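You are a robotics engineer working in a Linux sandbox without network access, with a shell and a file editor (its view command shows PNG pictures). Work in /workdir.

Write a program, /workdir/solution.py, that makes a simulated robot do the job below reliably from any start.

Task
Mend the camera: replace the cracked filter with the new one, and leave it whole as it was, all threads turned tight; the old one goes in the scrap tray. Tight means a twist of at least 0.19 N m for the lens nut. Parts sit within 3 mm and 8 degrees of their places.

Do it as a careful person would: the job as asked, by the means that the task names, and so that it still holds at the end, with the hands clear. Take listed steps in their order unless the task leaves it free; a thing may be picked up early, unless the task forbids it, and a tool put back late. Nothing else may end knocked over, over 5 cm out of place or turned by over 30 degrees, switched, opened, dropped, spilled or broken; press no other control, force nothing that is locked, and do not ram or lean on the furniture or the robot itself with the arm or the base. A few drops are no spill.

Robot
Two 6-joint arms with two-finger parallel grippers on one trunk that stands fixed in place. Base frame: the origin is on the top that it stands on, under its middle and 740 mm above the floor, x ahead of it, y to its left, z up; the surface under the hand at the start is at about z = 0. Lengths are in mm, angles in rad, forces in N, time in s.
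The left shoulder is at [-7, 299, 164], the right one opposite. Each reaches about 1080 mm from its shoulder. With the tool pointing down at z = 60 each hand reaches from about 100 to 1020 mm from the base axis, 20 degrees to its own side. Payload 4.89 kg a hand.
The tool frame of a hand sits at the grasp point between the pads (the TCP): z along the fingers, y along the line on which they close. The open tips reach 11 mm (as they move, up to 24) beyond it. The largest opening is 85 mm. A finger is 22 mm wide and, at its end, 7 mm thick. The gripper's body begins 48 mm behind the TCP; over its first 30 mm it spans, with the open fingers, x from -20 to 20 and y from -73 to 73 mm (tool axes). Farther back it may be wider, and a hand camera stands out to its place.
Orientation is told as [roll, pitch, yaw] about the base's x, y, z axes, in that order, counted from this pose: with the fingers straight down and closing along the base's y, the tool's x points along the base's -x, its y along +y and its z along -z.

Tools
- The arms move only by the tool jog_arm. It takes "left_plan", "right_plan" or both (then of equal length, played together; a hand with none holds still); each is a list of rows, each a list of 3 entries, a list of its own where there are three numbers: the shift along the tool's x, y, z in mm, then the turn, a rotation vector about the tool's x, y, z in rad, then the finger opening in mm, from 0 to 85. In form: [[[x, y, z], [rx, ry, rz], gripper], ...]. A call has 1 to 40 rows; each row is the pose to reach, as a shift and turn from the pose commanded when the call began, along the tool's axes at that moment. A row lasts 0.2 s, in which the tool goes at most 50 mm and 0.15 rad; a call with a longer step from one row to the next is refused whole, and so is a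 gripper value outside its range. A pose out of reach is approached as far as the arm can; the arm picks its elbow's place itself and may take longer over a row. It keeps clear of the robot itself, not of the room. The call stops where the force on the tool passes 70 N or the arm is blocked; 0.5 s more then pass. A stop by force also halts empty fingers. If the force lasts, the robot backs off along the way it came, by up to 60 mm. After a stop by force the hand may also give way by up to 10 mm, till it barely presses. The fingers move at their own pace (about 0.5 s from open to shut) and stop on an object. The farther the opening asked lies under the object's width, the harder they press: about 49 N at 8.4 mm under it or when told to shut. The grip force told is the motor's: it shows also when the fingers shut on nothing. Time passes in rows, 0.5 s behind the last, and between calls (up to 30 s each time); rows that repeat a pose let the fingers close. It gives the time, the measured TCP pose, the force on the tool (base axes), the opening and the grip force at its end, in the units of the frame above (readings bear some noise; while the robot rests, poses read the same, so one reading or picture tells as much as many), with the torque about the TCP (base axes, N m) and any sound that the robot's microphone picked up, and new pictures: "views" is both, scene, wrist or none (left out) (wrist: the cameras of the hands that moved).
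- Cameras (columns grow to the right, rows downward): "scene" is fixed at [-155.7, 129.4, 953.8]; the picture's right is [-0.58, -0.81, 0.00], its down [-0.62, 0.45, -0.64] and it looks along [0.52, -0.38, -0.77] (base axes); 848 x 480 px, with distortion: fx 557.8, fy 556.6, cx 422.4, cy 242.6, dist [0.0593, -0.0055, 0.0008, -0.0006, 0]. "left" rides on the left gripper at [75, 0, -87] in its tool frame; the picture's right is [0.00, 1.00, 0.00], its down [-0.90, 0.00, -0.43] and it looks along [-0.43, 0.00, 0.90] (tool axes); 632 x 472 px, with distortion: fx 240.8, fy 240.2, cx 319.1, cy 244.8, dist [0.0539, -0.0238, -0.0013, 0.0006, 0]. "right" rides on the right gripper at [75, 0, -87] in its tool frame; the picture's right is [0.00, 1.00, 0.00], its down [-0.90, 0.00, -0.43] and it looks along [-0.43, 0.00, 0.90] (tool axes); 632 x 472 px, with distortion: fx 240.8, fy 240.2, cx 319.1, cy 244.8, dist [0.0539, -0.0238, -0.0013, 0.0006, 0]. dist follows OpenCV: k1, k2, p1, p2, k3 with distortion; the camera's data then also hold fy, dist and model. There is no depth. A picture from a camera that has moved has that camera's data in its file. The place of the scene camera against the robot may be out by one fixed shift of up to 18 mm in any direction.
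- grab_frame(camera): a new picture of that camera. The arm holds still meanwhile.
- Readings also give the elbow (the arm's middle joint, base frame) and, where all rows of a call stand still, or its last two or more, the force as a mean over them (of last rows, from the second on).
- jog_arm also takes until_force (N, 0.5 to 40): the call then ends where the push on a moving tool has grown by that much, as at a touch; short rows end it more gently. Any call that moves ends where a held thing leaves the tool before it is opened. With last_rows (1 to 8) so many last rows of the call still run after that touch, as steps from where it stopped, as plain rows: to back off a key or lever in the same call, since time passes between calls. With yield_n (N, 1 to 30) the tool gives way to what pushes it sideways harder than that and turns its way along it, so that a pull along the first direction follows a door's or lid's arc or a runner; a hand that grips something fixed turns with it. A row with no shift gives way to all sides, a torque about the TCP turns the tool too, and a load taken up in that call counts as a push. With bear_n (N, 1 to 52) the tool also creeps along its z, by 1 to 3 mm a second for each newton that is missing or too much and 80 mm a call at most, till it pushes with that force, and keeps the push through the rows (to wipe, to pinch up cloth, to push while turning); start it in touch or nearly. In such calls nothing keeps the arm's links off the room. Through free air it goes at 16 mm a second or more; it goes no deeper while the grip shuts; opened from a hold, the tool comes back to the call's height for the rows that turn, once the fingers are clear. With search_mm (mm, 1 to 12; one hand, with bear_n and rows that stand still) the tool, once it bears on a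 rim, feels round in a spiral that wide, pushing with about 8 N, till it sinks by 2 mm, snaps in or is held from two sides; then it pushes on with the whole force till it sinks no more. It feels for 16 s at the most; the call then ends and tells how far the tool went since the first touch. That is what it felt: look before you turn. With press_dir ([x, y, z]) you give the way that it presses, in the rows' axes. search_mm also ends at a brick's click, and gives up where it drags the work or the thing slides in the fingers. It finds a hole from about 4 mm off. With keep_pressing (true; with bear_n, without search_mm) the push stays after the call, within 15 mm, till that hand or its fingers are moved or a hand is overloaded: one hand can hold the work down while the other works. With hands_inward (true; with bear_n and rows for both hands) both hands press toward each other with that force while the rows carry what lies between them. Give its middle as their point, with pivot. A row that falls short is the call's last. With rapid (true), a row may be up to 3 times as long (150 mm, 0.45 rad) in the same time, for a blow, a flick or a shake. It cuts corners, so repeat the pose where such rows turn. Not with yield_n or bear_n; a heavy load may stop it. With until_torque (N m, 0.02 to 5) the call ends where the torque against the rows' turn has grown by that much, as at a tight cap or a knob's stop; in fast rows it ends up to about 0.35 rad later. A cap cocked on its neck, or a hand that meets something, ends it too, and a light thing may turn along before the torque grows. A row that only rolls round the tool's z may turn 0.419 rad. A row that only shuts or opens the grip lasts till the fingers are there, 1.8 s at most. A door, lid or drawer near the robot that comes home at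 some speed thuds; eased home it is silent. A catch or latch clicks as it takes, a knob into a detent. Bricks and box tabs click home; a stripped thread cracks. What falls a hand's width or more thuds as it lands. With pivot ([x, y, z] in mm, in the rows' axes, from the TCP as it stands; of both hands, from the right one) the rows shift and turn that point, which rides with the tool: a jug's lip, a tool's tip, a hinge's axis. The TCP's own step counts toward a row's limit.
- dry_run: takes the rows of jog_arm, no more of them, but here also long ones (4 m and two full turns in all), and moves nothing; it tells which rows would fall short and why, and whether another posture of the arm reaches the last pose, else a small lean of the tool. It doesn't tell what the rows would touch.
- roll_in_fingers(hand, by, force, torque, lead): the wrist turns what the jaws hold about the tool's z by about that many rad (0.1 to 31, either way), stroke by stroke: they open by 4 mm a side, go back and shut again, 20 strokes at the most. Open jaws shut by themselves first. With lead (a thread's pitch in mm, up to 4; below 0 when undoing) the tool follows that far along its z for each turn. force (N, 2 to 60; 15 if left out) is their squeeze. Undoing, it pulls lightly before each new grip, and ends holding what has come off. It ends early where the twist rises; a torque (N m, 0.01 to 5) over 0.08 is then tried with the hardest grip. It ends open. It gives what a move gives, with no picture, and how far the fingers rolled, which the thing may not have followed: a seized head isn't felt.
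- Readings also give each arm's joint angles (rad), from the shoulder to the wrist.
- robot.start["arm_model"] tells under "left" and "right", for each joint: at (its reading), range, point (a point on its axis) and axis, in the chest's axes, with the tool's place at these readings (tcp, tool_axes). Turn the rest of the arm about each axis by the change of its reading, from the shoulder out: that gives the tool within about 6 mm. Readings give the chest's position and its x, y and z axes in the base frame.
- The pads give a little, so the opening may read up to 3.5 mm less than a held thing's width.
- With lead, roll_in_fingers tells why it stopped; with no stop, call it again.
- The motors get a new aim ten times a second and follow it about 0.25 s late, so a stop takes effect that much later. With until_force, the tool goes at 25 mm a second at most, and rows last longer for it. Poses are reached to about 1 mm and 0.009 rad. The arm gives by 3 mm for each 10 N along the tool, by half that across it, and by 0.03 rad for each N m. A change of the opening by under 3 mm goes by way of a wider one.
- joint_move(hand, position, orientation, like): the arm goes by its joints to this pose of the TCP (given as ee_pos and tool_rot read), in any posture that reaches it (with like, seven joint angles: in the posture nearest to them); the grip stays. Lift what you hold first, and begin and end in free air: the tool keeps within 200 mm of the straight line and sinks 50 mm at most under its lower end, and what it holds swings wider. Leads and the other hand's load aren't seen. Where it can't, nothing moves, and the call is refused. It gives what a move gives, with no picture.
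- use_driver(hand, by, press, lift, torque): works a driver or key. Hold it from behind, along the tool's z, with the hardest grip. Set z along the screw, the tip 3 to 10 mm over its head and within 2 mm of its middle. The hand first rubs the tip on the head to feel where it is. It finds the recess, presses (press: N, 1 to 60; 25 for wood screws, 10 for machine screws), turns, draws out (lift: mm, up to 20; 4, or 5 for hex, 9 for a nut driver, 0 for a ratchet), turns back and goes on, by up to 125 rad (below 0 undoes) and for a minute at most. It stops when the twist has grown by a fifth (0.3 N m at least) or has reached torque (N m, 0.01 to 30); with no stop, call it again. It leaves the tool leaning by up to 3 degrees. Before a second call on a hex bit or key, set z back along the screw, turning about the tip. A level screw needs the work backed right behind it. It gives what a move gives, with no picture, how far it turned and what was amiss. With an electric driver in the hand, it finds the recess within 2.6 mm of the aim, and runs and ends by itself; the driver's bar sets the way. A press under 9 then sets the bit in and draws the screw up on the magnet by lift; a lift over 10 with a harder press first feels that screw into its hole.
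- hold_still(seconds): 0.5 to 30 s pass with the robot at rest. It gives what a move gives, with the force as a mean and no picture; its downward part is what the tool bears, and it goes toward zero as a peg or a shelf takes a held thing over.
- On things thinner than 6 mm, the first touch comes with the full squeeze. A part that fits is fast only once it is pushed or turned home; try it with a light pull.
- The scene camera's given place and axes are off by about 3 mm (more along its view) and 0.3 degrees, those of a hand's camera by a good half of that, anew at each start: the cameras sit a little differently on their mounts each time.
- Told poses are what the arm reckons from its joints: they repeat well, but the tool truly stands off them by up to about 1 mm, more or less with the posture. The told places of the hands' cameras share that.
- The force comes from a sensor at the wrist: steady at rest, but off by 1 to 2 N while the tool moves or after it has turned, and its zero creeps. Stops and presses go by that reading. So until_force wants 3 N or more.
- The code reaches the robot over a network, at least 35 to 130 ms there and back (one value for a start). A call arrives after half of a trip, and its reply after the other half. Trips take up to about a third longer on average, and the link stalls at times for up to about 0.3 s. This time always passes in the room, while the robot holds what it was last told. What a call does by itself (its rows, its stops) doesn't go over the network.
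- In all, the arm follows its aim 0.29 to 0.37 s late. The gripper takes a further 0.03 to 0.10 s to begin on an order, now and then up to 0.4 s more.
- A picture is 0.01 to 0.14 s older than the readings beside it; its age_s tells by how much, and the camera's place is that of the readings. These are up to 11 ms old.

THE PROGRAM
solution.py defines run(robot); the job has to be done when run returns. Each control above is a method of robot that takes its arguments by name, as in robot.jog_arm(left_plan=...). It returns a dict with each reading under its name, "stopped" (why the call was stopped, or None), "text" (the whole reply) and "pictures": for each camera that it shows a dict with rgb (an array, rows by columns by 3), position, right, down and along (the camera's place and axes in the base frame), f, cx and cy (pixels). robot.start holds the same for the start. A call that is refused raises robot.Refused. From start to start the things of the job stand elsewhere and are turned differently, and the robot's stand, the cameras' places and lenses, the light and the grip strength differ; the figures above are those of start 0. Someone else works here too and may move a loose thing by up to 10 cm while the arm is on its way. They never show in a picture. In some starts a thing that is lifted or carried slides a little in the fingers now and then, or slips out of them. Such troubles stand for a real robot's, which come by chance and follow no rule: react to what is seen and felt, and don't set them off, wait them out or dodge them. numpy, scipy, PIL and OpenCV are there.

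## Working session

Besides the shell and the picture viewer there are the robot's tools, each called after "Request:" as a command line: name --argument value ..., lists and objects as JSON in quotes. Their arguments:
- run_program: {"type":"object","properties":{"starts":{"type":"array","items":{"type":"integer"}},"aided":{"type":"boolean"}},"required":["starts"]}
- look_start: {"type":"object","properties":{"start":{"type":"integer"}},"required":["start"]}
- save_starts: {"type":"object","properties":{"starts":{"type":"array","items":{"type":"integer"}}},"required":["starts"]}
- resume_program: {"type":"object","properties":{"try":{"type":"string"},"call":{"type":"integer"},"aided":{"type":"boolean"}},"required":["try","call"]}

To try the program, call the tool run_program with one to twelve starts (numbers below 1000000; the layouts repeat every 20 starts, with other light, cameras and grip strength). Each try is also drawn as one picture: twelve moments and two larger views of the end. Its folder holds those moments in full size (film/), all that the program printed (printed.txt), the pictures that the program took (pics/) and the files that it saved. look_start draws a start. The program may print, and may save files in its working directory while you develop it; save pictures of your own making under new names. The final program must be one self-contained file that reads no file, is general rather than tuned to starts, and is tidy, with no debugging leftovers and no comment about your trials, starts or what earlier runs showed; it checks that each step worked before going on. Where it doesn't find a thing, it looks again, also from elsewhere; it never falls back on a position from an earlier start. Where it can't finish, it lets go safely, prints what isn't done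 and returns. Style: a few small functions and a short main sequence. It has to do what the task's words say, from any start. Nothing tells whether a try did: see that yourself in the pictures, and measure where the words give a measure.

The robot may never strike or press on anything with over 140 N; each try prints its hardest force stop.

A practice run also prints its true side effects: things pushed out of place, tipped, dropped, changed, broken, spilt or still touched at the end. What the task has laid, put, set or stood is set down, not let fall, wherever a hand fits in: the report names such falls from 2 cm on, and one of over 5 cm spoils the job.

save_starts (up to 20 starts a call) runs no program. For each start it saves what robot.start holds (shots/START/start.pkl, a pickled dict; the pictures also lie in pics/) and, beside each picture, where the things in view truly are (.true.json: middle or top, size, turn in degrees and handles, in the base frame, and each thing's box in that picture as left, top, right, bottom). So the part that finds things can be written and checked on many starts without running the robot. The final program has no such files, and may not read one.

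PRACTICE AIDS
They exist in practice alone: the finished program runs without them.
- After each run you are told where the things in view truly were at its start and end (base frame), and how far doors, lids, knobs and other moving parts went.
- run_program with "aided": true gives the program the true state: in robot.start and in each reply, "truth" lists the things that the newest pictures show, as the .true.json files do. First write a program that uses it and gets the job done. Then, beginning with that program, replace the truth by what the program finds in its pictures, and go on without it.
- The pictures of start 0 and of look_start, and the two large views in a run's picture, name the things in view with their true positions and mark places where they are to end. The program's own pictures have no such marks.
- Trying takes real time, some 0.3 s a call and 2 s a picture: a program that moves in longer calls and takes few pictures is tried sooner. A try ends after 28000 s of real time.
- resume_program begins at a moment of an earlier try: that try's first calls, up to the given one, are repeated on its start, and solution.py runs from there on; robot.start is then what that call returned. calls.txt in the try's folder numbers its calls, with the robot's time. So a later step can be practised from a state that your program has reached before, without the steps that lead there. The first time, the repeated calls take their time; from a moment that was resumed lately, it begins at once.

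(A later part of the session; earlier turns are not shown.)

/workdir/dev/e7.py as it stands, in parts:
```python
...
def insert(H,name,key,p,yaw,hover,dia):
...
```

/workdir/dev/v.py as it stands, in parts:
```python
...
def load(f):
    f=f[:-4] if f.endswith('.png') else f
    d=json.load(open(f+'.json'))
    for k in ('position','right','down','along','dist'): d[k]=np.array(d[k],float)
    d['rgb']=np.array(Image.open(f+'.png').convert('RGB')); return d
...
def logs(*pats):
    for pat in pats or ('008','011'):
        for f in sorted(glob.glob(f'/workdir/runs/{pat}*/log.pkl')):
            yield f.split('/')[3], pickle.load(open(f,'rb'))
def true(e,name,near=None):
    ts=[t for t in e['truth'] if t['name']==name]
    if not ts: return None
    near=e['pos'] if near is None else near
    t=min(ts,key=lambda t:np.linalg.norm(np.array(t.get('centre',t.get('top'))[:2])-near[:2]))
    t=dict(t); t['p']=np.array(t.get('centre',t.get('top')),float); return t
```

View /workdir/pics/a.png

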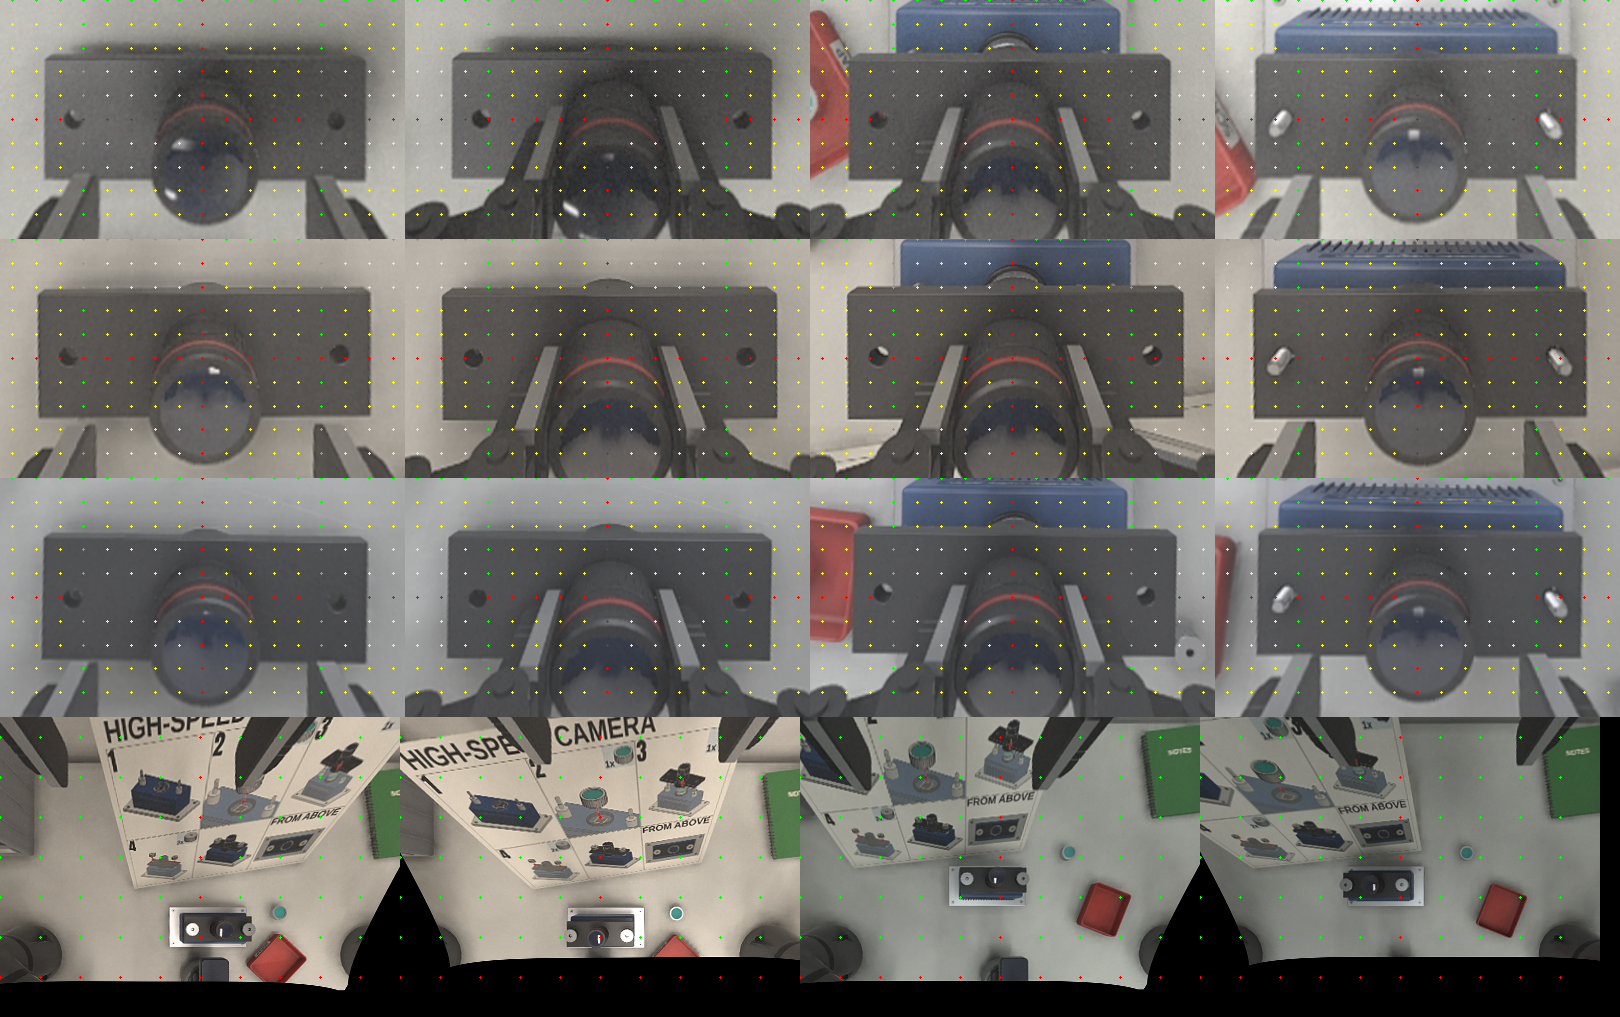

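```bash
mkdir -p /workdir/src; cd /workdir; cat > src/p0_head.py <<'E'
"""Mend the camera: swap its cracked filter for the new one and screw it together again.

Lengths are in mm and angles in rad, in the robot's base frame. A pose is [x, y, z, yaw];
that of a part is told at the middle of its foot.
"""
from dataclasses import dataclass

import cv2
import numpy as np
from scipy import ndimage
from scipy.optimize import least_squares
from scipy.spatial.transform import Rotation

# The camera and its parts; their long side lies along their own y.
FOOT_SIZE, BODY_SIZE = (100, 190, 8), (66, 146, 58)
NUT_SIZE, FILTER_SIZE, BLOCK_SIZE = (26, 26, 15), (34, 34, 14), (52, 138, 59)
BORE_RADIUS, GLASS_RADIUS, BARREL_WIDTH = 3.3, 13.7, 36
PLATE_TOP, PLATE_THICKNESS = 21, 6
STUD_OFFSET, STUD_TOP = 56, 94
FILTER_Z, BLOCK_Z, NUT_Z = 58, 59, 80
THREAD_LENGTH, THREAD_PITCH = 6, 1.0
TRAY_SIZE, TRAY_FLOOR = (90, 110, 22), 4
LEAFLET_WIDTH, LEAFLET_LENGTH, LEAFLET_LEAN = 420, 297, np.radians(27)


class Trouble(Exception):
    """A step cannot be finished."""


# ---------------------------------------------------------------- geometry

def wrap(angle, period=2 * np.pi):
    return (angle + period / 2) % period - period / 2


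def turn(yaw, pitch=0.0):
    return Rotation.from_euler("yz", [pitch, yaw]).as_matrix()


def apart(a, b):
    """Distance between two places as seen from above."""
    return float(np.hypot(a[0] - b[0], a[1] - b[1]))


def raised(pose, by):
    return np.add(pose, np.eye(len(pose))[2] * by)


@dataclass
class Box:
    centre: np.ndarray
    axes: np.ndarray
    half: np.ndarray

    @staticmethod
    def standing(pose, size):
        return Box(raised(pose[:3], size[2] / 2), turn(pose[3]), np.array(size) / 2)

    def distance(self, points):
        """Signed distance of points from the box."""
        over = np.abs((points - self.centre) @ self.axes) - self.half
        return np.linalg.norm(np.maximum(over, 0), axis=-1) + np.minimum(over.max(-1), 0)

    def corners(self, margin=0.0):
        signs = 2 * np.indices((2, 2, 2)).reshape(3, -1).T - 1
        return self.centre + (signs * (self.half + margin)) @ self.axes.T


E
cat > src/p1_vision.py <<'E'
# ---------------------------------------------------------------- seeing

class View:
    """A hand camera's picture with its geometry, and the cues that the finders use."""

    def __init__(self, picture, tcp, tool_axes, mount=np.zeros(6)):
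        self.picture, self.tcp, self.tool_axes = picture, tcp, tool_axes
        self.remount(mount)
        rgb = cv2.GaussianBlur(np.asarray(picture["rgb"], np.float32), (0, 0), 0.7) + 6
        cast = np.median((rgb / rgb.mean(2, keepdims=True))[:len(rgb) // 2:3, ::3], axis=(0, 1))
        red, green, blue = np.moveaxis(rgb / cast, 2, 0)
        self.grey = (red + green + blue) / 3
        self.value = np.maximum(np.maximum(red, green), blue)
        self.teal = np.maximum(green - red - np.abs(green - blue), 0) / self.grey
        self.red = (red - np.maximum(green, blue)) / self.grey
        self.blue = (blue - np.maximum(red, green)) / self.grey

    def remount(self, mount):
        """Correct the told place and axes by a shift and a turn, both in the tool's axes."""
        told = np.array([self.picture[axis] for axis in ("right", "down", "along")]).T
        self.eye = np.array(self.picture["position"]) + self.tool_axes @ mount[:3]
        self.axes = Rotation.from_rotvec(self.tool_axes @ mount[3:]).as_matrix() @ told

    def pixels(self, points):
        lens = self.picture
        x, y, z = np.moveaxis((points - self.eye) @ self.axes, -1, 0)
        x, y = x / np.maximum(z, 5), y / np.maximum(z, 5)
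        k1, k2, p1, p2, k3 = lens["dist"]
        r2 = np.minimum(x * x + y * y, 3)
        gain = 1 + r2 * (k1 + r2 * (k2 + r2 * k3)) + np.clip(2 * (p1 * y + p2 * x), -0.1, 0.1)
        return np.stack([lens["cx"] + lens["f"] * (x * gain + p2 * r2),
                         lens["cy"] + lens["fy"] * (y * gain + p1 * r2)], -1)

    def rays(self, pixels):
        lens = self.picture
        matrix = np.array([[lens["f"], 0, lens["cx"]], [0, lens["fy"], lens["cy"]], [0, 0, 1]])
        flat = cv2.undistortPoints(pixels.reshape(-1, 1, 2), matrix, np.array(lens["dist"], float))
        return np.c_[flat[:, 0], np.ones(len(flat))] @ self.axes.T

    def sample(self, cue, points):
        """The cue's values at a two-dimensional array of points."""
        where = self.pixels(points).astype(np.float32)
        return cv2.remap(cue, where, None, cv2.INTER_LINEAR, borderMode=cv2.BORDER_REPLICATE)

    def shows(self, points, hidden_by=(), margin=3.0):
        """Which points lie in the picture, ahead of the fingers and beside the given boxes."""
        mask = np.zeros(self.grey.shape, np.float32)
        finger_row = int(self.pixels(self.tcp + self.tool_axes @ [13, 0, 25])[1])
        mask[2:finger_row, 2:-2] = 1
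        for box in hidden_by:
            outline = cv2.convexHull(self.pixels(box.corners(margin)).astype(np.int32))
            cv2.fillConvexPoly(mask, outline, 0)
        return self.sample(mask, points) > 0.99


def level_grid(centre, z, reach, step):
    """Points of a level square round a place; rows run along x and columns along y."""
    steps = np.arange(-int(reach / step), int(reach / step) + 1) * step
    x, y = np.meshgrid(centre[0] + steps, centre[1] + steps, indexing="ij")
    return np.stack([x, y, np.full(x.shape, float(z))], -1)


def ring_mask(inner, outer):
    radius = np.linalg.norm(level_grid((0, 0), 0, outer, 1), axis=-1)
    return (radius >= inner) & (radius <= outer)


def mean_under(image, mask):
    return cv2.filter2D(image, -1, mask.astype(np.float32) / mask.sum())


def peaks(score, grid, least, spacing):
    """Points of the grid where the score has a high enough peak, the best first."""
    tops = (score == ndimage.maximum_filter(score, spacing)) & (score > least)
    return grid[tops][np.argsort(-score[tops])]


@dataclass
class Outline:
    """Edge points of a part, with outward normals and the cue that changes across them."""
    points: np.ndarray
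    normals: np.ndarray
    cue: str
    rises: int            # +1 if the cue rises outward, -1 if it falls, 0 if it may do either
    wall: float = 0.0     # the edge shows this much lower on the side that faces the camera

    @staticmethod
    def circle(radius, z, cue, rises, wall=0.0):
        angles = np.linspace(0, 2 * np.pi, 60, endpoint=False)
        normals = np.c_[np.cos(angles), np.sin(angles), 0 * angles]
        return Outline(normals * radius + [0, 0, z], normals, cue, rises, wall)

    @staticmethod
    def oblong(size, z, cue, rises, wall=0.0):
        x, y = size[0] / 2, size[1] / 2
        rows = [[s * x, t, z, s, 0, 0] for s in (1, -1) for t in np.arange(3 - y, y - 2, 3)]
        rows += [[t, s * y, z, 0, s, 0] for s in (1, -1) for t in np.arange(3 - x, x - 2, 2)]
        return Outline(np.array(rows)[:, :3], np.array(rows)[:, 3:], cue, rises, wall)


BORE = Outline.circle(BORE_RADIUS, NUT_SIZE[2], "grey", 1)
NUT_RIM = Outline.circle(12.6, NUT_SIZE[2], "grey", 0)
GLASS = Outline.circle(GLASS_RADIUS, FILTER_SIZE[2], "teal", -1)
PLATE = Outline.oblong(BLOCK_SIZE, PLATE_TOP, "value", 1, PLATE_THICKNESS)


def edge_offsets(view, outline, pose, reach):
    """How far out each edge point really shows, how clearly, and how the pose would move it."""
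    arms, normals = outline.points @ turn(pose[3]).T, outline.normals @ turn(pose[3]).T
    points = arms + pose[:3]
    points[:, 2] -= outline.wall * (np.sum((view.eye - points) * normals, 1) > 0)
    steps = np.arange(-reach, reach + 0.01, 0.1)
    profiles = view.sample(getattr(view, outline.cue), points[:, None] + steps[:, None] * normals[:, None])
    if outline.cue != "teal":
        profiles = profiles / profiles.mean(1, keepdims=True)
    slopes = 10 * ndimage.gaussian_filter1d(profiles, 3, axis=1, order=1, mode="nearest")
    slopes = slopes * outline.rises if outline.rises else np.abs(slopes)
    sight = points - view.eye
    effect = np.c_[normals[:, :2], -np.sum(sight * normals, 1) / sight[:, 2], np.cross(arms, normals)[:, 2]]
    return steps[slopes.argmax(1)], np.clip(slopes.max(1) / 0.04, 0, 1) ** 2, effect


def fit_outline(views, outline, pose, reach=3.0, free_height=False):
    """Lay an outline on the edges in the views. Gives the pose and the share of it that fits."""
    pose = np.array(pose, float)
    stiffness = np.diag([1e-3, 1e-3, 1e-3 if free_height else 1e9, 1.0])
    for tolerance in np.geomspace(reach, 0.5, 6):
        found = [edge_offsets(view, outline, pose, tolerance + 1.2) for view in views]
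        offsets, clear, effect = (np.concatenate(column) for column in zip(*found))
        weighted = effect.T * clear / (1 + (offsets / tolerance) ** 2) ** 2
        change = np.linalg.solve(weighted @ effect + stiffness, weighted @ offsets)
        pose += change
    return pose, float(np.mean(clear * (np.abs(offsets - effect @ change) < 0.7)))


def find_nuts(view, around, reach, hidden_by=()):
    """Upright nuts with their foot as high as `around`: a dark bore in an even, round face."""
    grid = level_grid(around, around[2] + NUT_SIZE[2], reach + 12, 1.0)
    grey = view.sample(view.grey, grid)
    face = cv2.erode(cv2.blur(grey, (3, 3)), ring_mask(6, 9).astype(np.uint8))
    score = (1 - mean_under(grey, ring_mask(0, 3)) / face) * view.shows(grid, hidden_by)
    nuts = []
    for x, y, _ in peaks(score, grid, 0.1, 9)[:6]:
        pose, share = fit_outline([view], BORE, [x, y, around[2], 0], 1.2)
        if share > 0.7 and apart(pose, around) < reach * 1.5:
            nuts.append(pose)
    return nuts


def find_filters(view, around, reach, hidden_by=()):
    """Upright filters with their foot as high as `around`: a teal disc of the right size."""
    grid = level_grid(around, around[2] + FILTER_SIZE[2], reach + 20, 2.0)
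    teal = np.minimum(view.sample(view.teal, grid), 0.3)
    score = mean_under(teal, ring_mask(0, 6.5)) - 2 * mean_under(teal, ring_mask(8.5, 10))
    filters = []
    for x, y, _ in peaks(score * view.shows(grid, hidden_by), grid, 0.07, 13)[:4]:
        pose, share = fit_outline([view], GLASS, [x, y, around[2], 0])
        if share > 0.4 and apart(pose, around) < reach * 1.5:
            filters.append(pose)
    return filters


def crack_contrast(view, pose):
    """How strongly thin, pale lines stand out of a filter's glass."""
    grey = view.sample(view.grey, level_grid(pose, pose[2] + FILTER_SIZE[2], 10, 0.5))
    lines = cv2.morphologyEx(grey, cv2.MORPH_TOPHAT, ring_mask(0, 4).astype(np.uint8))
    return float(np.percentile((lines / grey)[ring_mask(0, 20)], 90))


def find_dark_oblongs(view, around, z, size, reach, hidden_by=()):
    """Rough [x, y, yaw] of dark oblongs on a lighter ground at the height z, the best first."""
    step = 3.0
    grid = level_grid(around, z, reach + 90, step)
    grey, shown = view.sample(view.grey, grid), view.shows(grid, hidden_by)
    ground = cv2.blur(cv2.morphologyEx(grey, cv2.MORPH_CLOSE, np.ones((41, 41), np.uint8)), (21, 21))
    dark = np.clip(3.2 - 4 * grey / ground, 0, 1)
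    yaws, scores = np.radians(np.arange(-90, 90, 5)), []
    for yaw in yaws:
        outside = Box.standing([0, 0, -500, yaw], (*size[:2], 1000)).distance(level_grid((0, 0), 0, 105, step))
        scores.append(mean_under(dark * shown, outside < 0) - mean_under(dark, (outside > 5) & (outside < 22)))
    grid[..., 2] = yaws[np.argmax(scores, 0)]
    return peaks(np.max(scores, 0), grid, 0.3, 25)


def find_blocks(view, around, reach, hidden_by=()):
    """The upright lens block with its foot as high as `around`, by the outline of its plate."""
    blocks = []
    for x, y, yaw in find_dark_oblongs(view, around, around[2] + PLATE_TOP, BLOCK_SIZE, reach, hidden_by)[:3]:
        pose, _ = fit_outline([view], PLATE, [x, y, around[2], yaw], 10.0)
        pose, share = fit_outline([view], PLATE, pose, free_height=True)
        if share > 0.5 and abs(pose[2] - around[2]) < 6:
            blocks.append(fit_outline([view], PLATE, [*pose[:2], around[2], pose[3]], 1.5)[0])
    return blocks


def find_trays(view, around, reach, hidden_by=()):
    """The red tray, if all of it is in view."""
    grid = level_grid(around, TRAY_SIZE[2] - 4, reach + 80, 2.0)
    shown = view.shows(grid, hidden_by)
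    red = ndimage.binary_opening((view.sample(view.red, grid) > 0.3) & shown, iterations=2)
    labels, count = ndimage.label(ndimage.binary_fill_holes(red))
    trays = []
    for label in range(1, count + 1):
        (x, y), (a, b), angle = cv2.minAreaRect(grid[labels == label][:, :2].astype(np.float32))
        if np.abs(np.sort([a, b]) - TRAY_SIZE[:2]).max() < 16:
            trays.append(np.array([x, y, 0, np.radians(angle + 90 * (a > b))]))
    return trays


def find_bodies(view, around, reach, hidden_by=()):
    """Rough poses of the whole camera: a dark oblong with blue sides."""
    bodies = []
    for x, y, yaw in find_dark_oblongs(view, around, BODY_SIZE[2], BODY_SIZE, reach, hidden_by)[:3]:
        if np.mean(view.sample(view.blue, level_grid((x, y), BODY_SIZE[2], 80, 2.0)) > 0.2) > 0.02:
            bodies.append(np.array([x, y, 0, yaw]))
    return bodies


def matched_points(first, second):
    """Points in space of the corners that show in two views taken a little apart."""
    images = [np.clip(view.grey * 140 / np.median(view.grey), 0, 255).astype(np.uint8) for view in (first, second)]
    corners = cv2.goodFeaturesToTrack(images[0], 700, 0.01, 4)
    moved, tracked, _ = cv2.calcOpticalFlowPyrLK(*images, corners, None, winSize=(13, 13), maxLevel=4)
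    a, b = first.rays(corners), second.rays(moved)
    across = np.cross(a, b)
    size = np.maximum(np.linalg.norm(across, axis=1), 1e-6)
    base = second.eye - first.eye
    points = first.eye + a * (np.sum(np.cross(base, b) * across, 1) / size ** 2)[:, None]
    return points[(tracked[:, 0] == 1) & (np.abs(across @ base) / size < 2)]


def find_leaflet(points):
    """The leaning leaflet as a thin box, from points in space on its print; None if not seen."""
    points = points[(points[:, 2] > 15) & (points[:, 2] < LEAFLET_LENGTH)]
    best = []
    for yaw in np.radians(np.arange(-60, 60)):
        local = points @ turn(yaw, LEAFLET_LEAN)
        near = np.abs(local[:, 0, None] - local[::5, 0]) < 5
        if near.size and near.sum(0).max() > len(best):
            best, axes = local[near[:, near.sum(0).argmax()]], turn(yaw, LEAFLET_LEAN)
    if len(best) < 80:
        return None
    across = np.sort(best[:, 1])
    ends = np.searchsorted(across, across + LEAFLET_WIDTH)
    first = np.argmax(ends - np.arange(len(across)))
    right, left = across[first], across[ends[first] - 1]
    depth = np.median(best[:, 0])
    centre = [depth, (left + right) / 2, depth * np.tan(LEAFLET_LEAN) + LEAFLET_LENGTH / 2]
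    return Box(axes @ centre, axes, np.array([3, LEAFLET_WIDTH - (left - right) / 2, LEAFLET_LENGTH / 2]))


def stud_pose(camera, side, z=NUT_Z):
    return np.array([*(camera[:3] + turn(camera[3]) @ [0, side * STUD_OFFSET, z]), camera[3]])


def calibrate(views, camera):
    """From views of both seated nuts, how the hand camera sits and where the camera stands."""
    seen = []
    for view in views:
        for side in (1, -1):
            for nut in find_nuts(view, stud_pose(camera, side), 10)[:1]:
                seen.append((view, side, view.pixels(raised(nut[:3], NUT_SIZE[2]))))

    def misses(values):
        for view in views:
            view.remount(values[4:])
        pixels = [view.pixels(stud_pose(values[:4], side, NUT_Z + NUT_SIZE[2])[:3]) - pixel
                  for view, side, pixel in seen]
        return np.r_[np.ravel(pixels) / 0.3, values[2] / 0.5, values[4:7] / 2, values[7:] / 0.004]

    if len(seen) < 2 * len(views) - 2:
        return None
    result = least_squares(misses, np.r_[camera, np.zeros(6)], x_scale="jac", loss="soft_l1")
    return (result.x[:4], result.x[4:]) if np.median(np.abs(result.fun)) < 3 else None


E
cat > dev/t1.py <<'E'
import sys,time; sys.path.insert(0,'dev')
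from v import *
exec(open('src/p0_head.py').read()+open('src/p1_vision.py').read())
np.set_printoptions(precision=1,suppress=True,linewidth=200)
def V(e,m=np.zeros(6)): return View(e['pic'],e['pos'],e['axes'],m)
POST=[Box.standing([-15,0,0,0],(170,100,135))]
M={}
for n,L in logs():
    t0=time.time()
    S=[V(e) for e in L[:4]]
    pts=np.vstack([matched_points(S[0],S[1]),matched_points(S[2],S[3])])
    lf=find_leaflet(pts); t=true(L[0],'leaflet'); a=np.radians(t['yaw']+90)
    foot=lf.centre-lf.axes[:,2]*lf.half[2]
    c=true(L[4],'lens block')['p']
    bs=[find_bodies(v,(230,0),400,[lf]) for v in S]
    tr=[find_trays(v,(230,0),450,[lf]) for v in S]; tt=true(L[2],'scrap tray')['p']
    fl=[len(find_filters(v,(230,0,0),450,[lf])) for v in S]
    cam=np.median([b[0] for b in bs if b],0)
    r=calibrate([V(e) for e in L[5:8]],cam)
    if r: M[n]=r
    print(n[4:],'leaf',(foot-t['p']*[1,1,0])@turn(a),round(np.degrees(np.arctan2(-lf.axes[0,1],lf.axes[1,1])-a)),round(lf.half[1]),'body',[len(b) for b in bs],round(max(apart(b[0],c) for b in bs if b)),'tray',[round(apart(x[0],tt)) if x else None for x in tr],fl,
      r and np.r_[r[0][:3]-c*[1,1,0],np.degrees(r[0][3])], r and r[1][:3])
pickle.dump(M,open('dev/mounts.pkl','wb')); print(time.time()-t0)
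E
python3 dev/t1.py
```

```text
start1 leaf [-86.4  -1.9   0. ] 1 219 body [1, 0, 1, 1] 7 tray [4, 4, 2, 3] [0, 0, 0, 0] [ 1.9 -0.5 -0.1  0.2] [-0.6 -0.8 -1.4]
start10 leaf [-92.3   8.1  -0. ] -2 219 body [1, 1, 1, 1] 6 tray [1, 1, 1, 1] [0, 0, 0, 0] [-1.2 -0.   0.1  0. ] [0.3 1.  3. ]
start15 leaf [-92.3   6.6  -0. ] 0 214 body [1, 1, 1, 1] 6 tray [3, 3, 1, 1] [1, 0, 0, 0] [-1.3  1.2 -0.   0.2] [ 0.2  0.1 -0.4]
start2 leaf [-91.6  -3.7  -0. ] 0 219 body [1, 1, 1, 1] 3 tray [1, 1, 3, 2] [0, 0, 0, 0] None None
start3 leaf [-88.4  -5.6   0. ] 0 218 body [1, 1, 1, 1] 5 tray [5, 5, 6, 5] [1, 0, 0, 0] [ 1.7 -1.2  0.1 -0.2] [-1.5  1.9  3.7]
start5 leaf [-92.1  -1.5   0. ] 0 219 body [0, 1, 1, 1] 6 tray [1, 1, 1, 1] [0, 0, 0, 0] [ 1.5  0.5  0.  -0.2] [-0.3  0.4  0.1]
start11 leaf [-87.1  -4.7   0. ] -1 222 body [1, 1, 1, 1] 7 tray [5, 5, 5, 5] [0, 0, 0, 0] [ 0.8 -1.8  0.1  0. ] [-1.1  1.2  3.8]
start12 leaf [-87.8 -17.8   0. ] 0 210 body [1, 1, 1, 1] 4 tray [2, 3, 2, 1] [0, 0, 0, 0] [ 0.7 -1.5 -0.1 -0.1] [ 0.5 -0.2 -2.4]
start13 leaf [-93.5 -10.9  -0. ] -1 210 body [1, 1, 1, 1] 4 tray [None, 2, 1, 1] [1, 0, 0, 0] [0.1 1.1 0.1 0.3] [-0.8  0.5  3.4]
start14 leaf [-91.7   1.2   0. ] -1 219 body [1, 1, 1, 1] 6 tray [None, 3, 4, None] [1, 1, 0, 0] [-1.8  0.8  0.1  0.1] [-0.6 -0.2  2.6]
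start16 leaf [-91.8   0.3  -0. ] 1 223 body [1, 1, 1, 1] 14 tray [1, 3, 2, 1] [0, 0, 0, 0] [-1.3 -0.3  0.1  0.1] [-0.1  0.3  1.6]
start17 leaf [-88.  -2.   0.] 0 219 body [1, 0, 1, 1] 4 tray [3, 3, 1, 1] [0, 0, 0, 1] [-0.7  1.7 -0.1  0.1] [ 1.   0.7 -1.1]
start22 leaf [-91.   6.  -0.] 0 210 body [1, 1, 1, 1] 8 tray [1, 1, 2, 2] [0, 0, 0, 0] None None
start4 leaf [-91.4   2.6   0. ] 0 221 body [1, 1, 1, 1] 6 tray [2, 3, 1, 1] [0, 1, 0, 0] [ 0.8  0.6 -0.1  0.1] [-1.7  0.1 -1.1]
start6 leaf [-89.7  -2.2  -0. ] 1 219 body [1, 1, 1, 1] 9 tray [2, 3, 3, 2] [0, 0, 1, 0] [-0.4 -1.5 -0.1  0.3] [ 0.2  0.4 -1.4]
start7 leaf [-99.   -9.1   0. ] 0 227 body [1, 1, 1, 1] 16 tray [1, 1, 3, 3] [0, 0, 0, 0] [-1.2  0.4  0.1  0.2] [0.1 1.5 1. ]
start8 leaf [-95.    5.7  -0. ] 1 216 body [0, 0, 1, 2] 4 tray [6, 6, 3, 3] [0, 0, 0, 0] [ 1.3 -0.5 -0.  -0.1] [-2.7 -1.2 -0.4]Traceback (most recent call last):
  File "/workdir/dev/t1.py", line 12, in <module>
    lf=find_leaflet(pts); t=true(L[0],'leaflet'); a=np.radians(t['yaw']+90)
                                                               ~^^^^^^^
TypeError: 'NoneType' object is not subscriptable
```

```bash
cd /workdir && ls -la . src dev runs | head -120 && cat src/p0_head.py
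```

```text
.:
total 52
drwxr-xr-x  8 agent agent  4096 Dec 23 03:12 .
drwxr-xr-x 22 root  root   4096 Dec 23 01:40 ..
drwxr-xr-x  2 agent agent  4096 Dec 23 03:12 dev
-rw-r--r--  1 agent agent   400 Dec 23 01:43 dump.py
drwxr-xr-x  2 agent agent  4096 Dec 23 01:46 pics
drwxr-xr-x 30 agent agent  4096 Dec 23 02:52 runs
drwxr-xr-x 22 agent agent  4096 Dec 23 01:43 shots
-rw-r--r--  1 agent agent 12383 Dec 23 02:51 solution.py
drwxr-xr-x  2 agent agent  4096 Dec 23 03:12 src
drwxr-xr-x  3 agent agent  4096 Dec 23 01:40 start0

dev:
total 72
drwxr-xr-x 2 agent agent 4096 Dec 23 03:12 .
drwxr-xr-x 8 agent agent 4096 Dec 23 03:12 ..
-rw-r--r-- 1 agent agent  985 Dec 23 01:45 e1.py
-rw-r--r-- 1 agent agent  599 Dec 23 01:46 e2.py
-rw-r--r-- 1 agent agent 2281 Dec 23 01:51 e3.py
-rw-r--r-- 1 agent agent 2508 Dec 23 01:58 e4.py
-rw-r--r-- 1 agent agent 1532 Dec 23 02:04 e5.py
-rw-r--r-- 1 agent agent 1157 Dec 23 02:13 e6.py
-rw-r--r-- 1 agent agent 9592 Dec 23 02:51 e7.py
-rw-r--r-- 1 agent agent 1098 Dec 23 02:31 e8.py
-rw-r--r-- 1 agent agent  530 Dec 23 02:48 e9.py
-rw-r--r-- 1 agent agent 2199 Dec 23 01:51 lib0.py
-rw-r--r-- 1 agent agent 2791 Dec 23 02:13 lib1.py
-rw-r--r-- 1 agent agent  548 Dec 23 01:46 mont.py
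-rw-r--r-- 1 agent agent 1306 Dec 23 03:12 t1.py
-rw-r--r-- 1 agent agent 2164 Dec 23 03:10 v.py

runs:
total 120
drwxr-xr-x 30 agent agent 4096 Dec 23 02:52 .
drwxr-xr-x  8 agent agent 4096 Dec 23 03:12 ..
drwxr-xr-x  4 agent agent 4096 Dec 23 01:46 002_start0
drwxr-xr-x  4 agent agent 4096 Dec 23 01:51 003_start0
drwxr-xr-x  4 agent agent 4096 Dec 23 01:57 004_start0
drwxr-xr-x  4 agent agent 4096 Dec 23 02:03 005_start0
drwxr-xr-x  4 agent agent 4096 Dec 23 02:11 006_start0
drwxr-xr-x  4 agent agent 4096 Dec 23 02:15 007_start1
drwxr-xr-x  4 agent agent 4096 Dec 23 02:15 007_start14
drwxr-xr-x  4 agent agent 4096 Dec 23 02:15 007_start19
drwxr-xr-x  4 agent agent 4096 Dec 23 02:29 008_start1
drwxr-xr-x  4 agent agent 4096 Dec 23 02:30 008_start10
drwxr-xr-x  4 agent agent 4096 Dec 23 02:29 008_start15
drwxr-xr-x  4 agent agent 4096 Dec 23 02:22 008_start2
drwxr-xr-x  4 agent agent 4096 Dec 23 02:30 008_start3
drwxr-xr-x  4 agent agent 4096 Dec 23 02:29 008_start5
drwxr-xr-x  4 agent agent 4096 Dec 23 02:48 009_start15
drwxr-xr-x  4 agent agent 4096 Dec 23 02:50 010_start15
drwxr-xr-x  4 agent agent 4096 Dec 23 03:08 011_start11
drwxr-xr-x  4 agent agent 4096 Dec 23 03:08 011_start12
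drwxr-xr-x  4 agent agent 4096 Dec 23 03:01 011_start13
drwxr-xr-x  4 agent agent 4096 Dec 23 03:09 011_start14
drwxr-xr-x  4 agent agent 4096 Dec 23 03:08 011_start16
drwxr-xr-x  4 agent agent 4096 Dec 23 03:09 011_start17
drwxr-xr-x  4 agent agent 4096 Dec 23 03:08 011_start22
drwxr-xr-x  4 agent agent 4096 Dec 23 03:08 011_start4
drwxr-xr-x  4 agent agent 4096 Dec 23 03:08 011_start6
drwxr-xr-x  4 agent agent 4096 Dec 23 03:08 011_start7
drwxr-xr-x  4 agent agent 4096 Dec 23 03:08 011_start8
drwxr-xr-x  4 agent agent 4096 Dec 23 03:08 011_start9

src:
total 28
drwxr-xr-x 2 agent agent  4096 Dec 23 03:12 .
drwxr-xr-x 8 agent agent  4096 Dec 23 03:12 ..
-rw-r--r-- 1 agent agent  2093 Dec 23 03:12 p0_head.py
-rw-r--r-- 1 agent agent 13810 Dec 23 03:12 p1_vision.py
"""Mend the camera: swap its cracked filter for the new one and screw it together again.

Lengths are in mm and angles in rad, in the robot's base frame. A pose is [x, y, z, yaw];
that of a part is told at the middle of its foot.
"""
from dataclasses import dataclass

import cv2
import numpy as np
from scipy import ndimage
from scipy.optimize import least_squares
from scipy.spatial.transform import Rotation

# The camera and its parts; their long side lies along their own y.
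FOOT_SIZE, BODY_SIZE = (100, 190, 8), (66, 146, 58)
NUT_SIZE, FILTER_SIZE, BLOCK_SIZE = (26, 26, 15), (34, 34, 14), (52, 138, 59)
BORE_RADIUS, GLASS_RADIUS, BARREL_WIDTH = 3.3, 13.7, 36
PLATE_TOP, PLATE_THICKNESS = 21, 6
STUD_OFFSET, STUD_TOP = 56, 94
FILTER_Z, BLOCK_Z, NUT_Z = 58, 59, 80
THREAD_LENGTH, THREAD_PITCH = 6, 1.0
TRAY_SIZE, TRAY_FLOOR = (90, 110, 22), 4
LEAFLET_WIDTH, LEAFLET_LENGTH, LEAFLET_LEAN = 420, 297, np.radians(27)


class Trouble(Exception):
    """A step cannot be finished."""


# ---------------------------------------------------------------- geometry

def wrap(angle, period=2 * np.pi):
    return (angle + period / 2) % period - period / 2


def turn(yaw, pitch=0.0):
    return Rotation.from_euler("yz", [pitch, yaw]).as_matrix()


def apart(a, b):
    """Distance between two places as seen from above."""
    return float(np.hypot(a[0] - b[0], a[1] - b[1]))


def raised(pose, by):
    return np.add(pose, np.eye(len(pose))[2] * by)


@dataclass
class Box:
    centre: np.ndarray
    axes: np.ndarray
    half: np.ndarray

    @staticmethod
    def standing(pose, size):
        return Box(raised(pose[:3], size[2] / 2), turn(pose[3]), np.array(size) / 2)

    def distance(self, points):
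        """Signed distance of points from the box."""
        over = np.abs((points - self.centre) @ self.axes) - self.half
        return np.linalg.norm(np.maximum(over, 0), axis=-1) + np.minimum(over.max(-1), 0)

    def corners(self, margin=0.0):
        signs = 2 * np.indices((2, 2, 2)).reshape(3, -1).T - 1
        return self.centre + (signs * (self.half + margin)) @ self.axes.T
```

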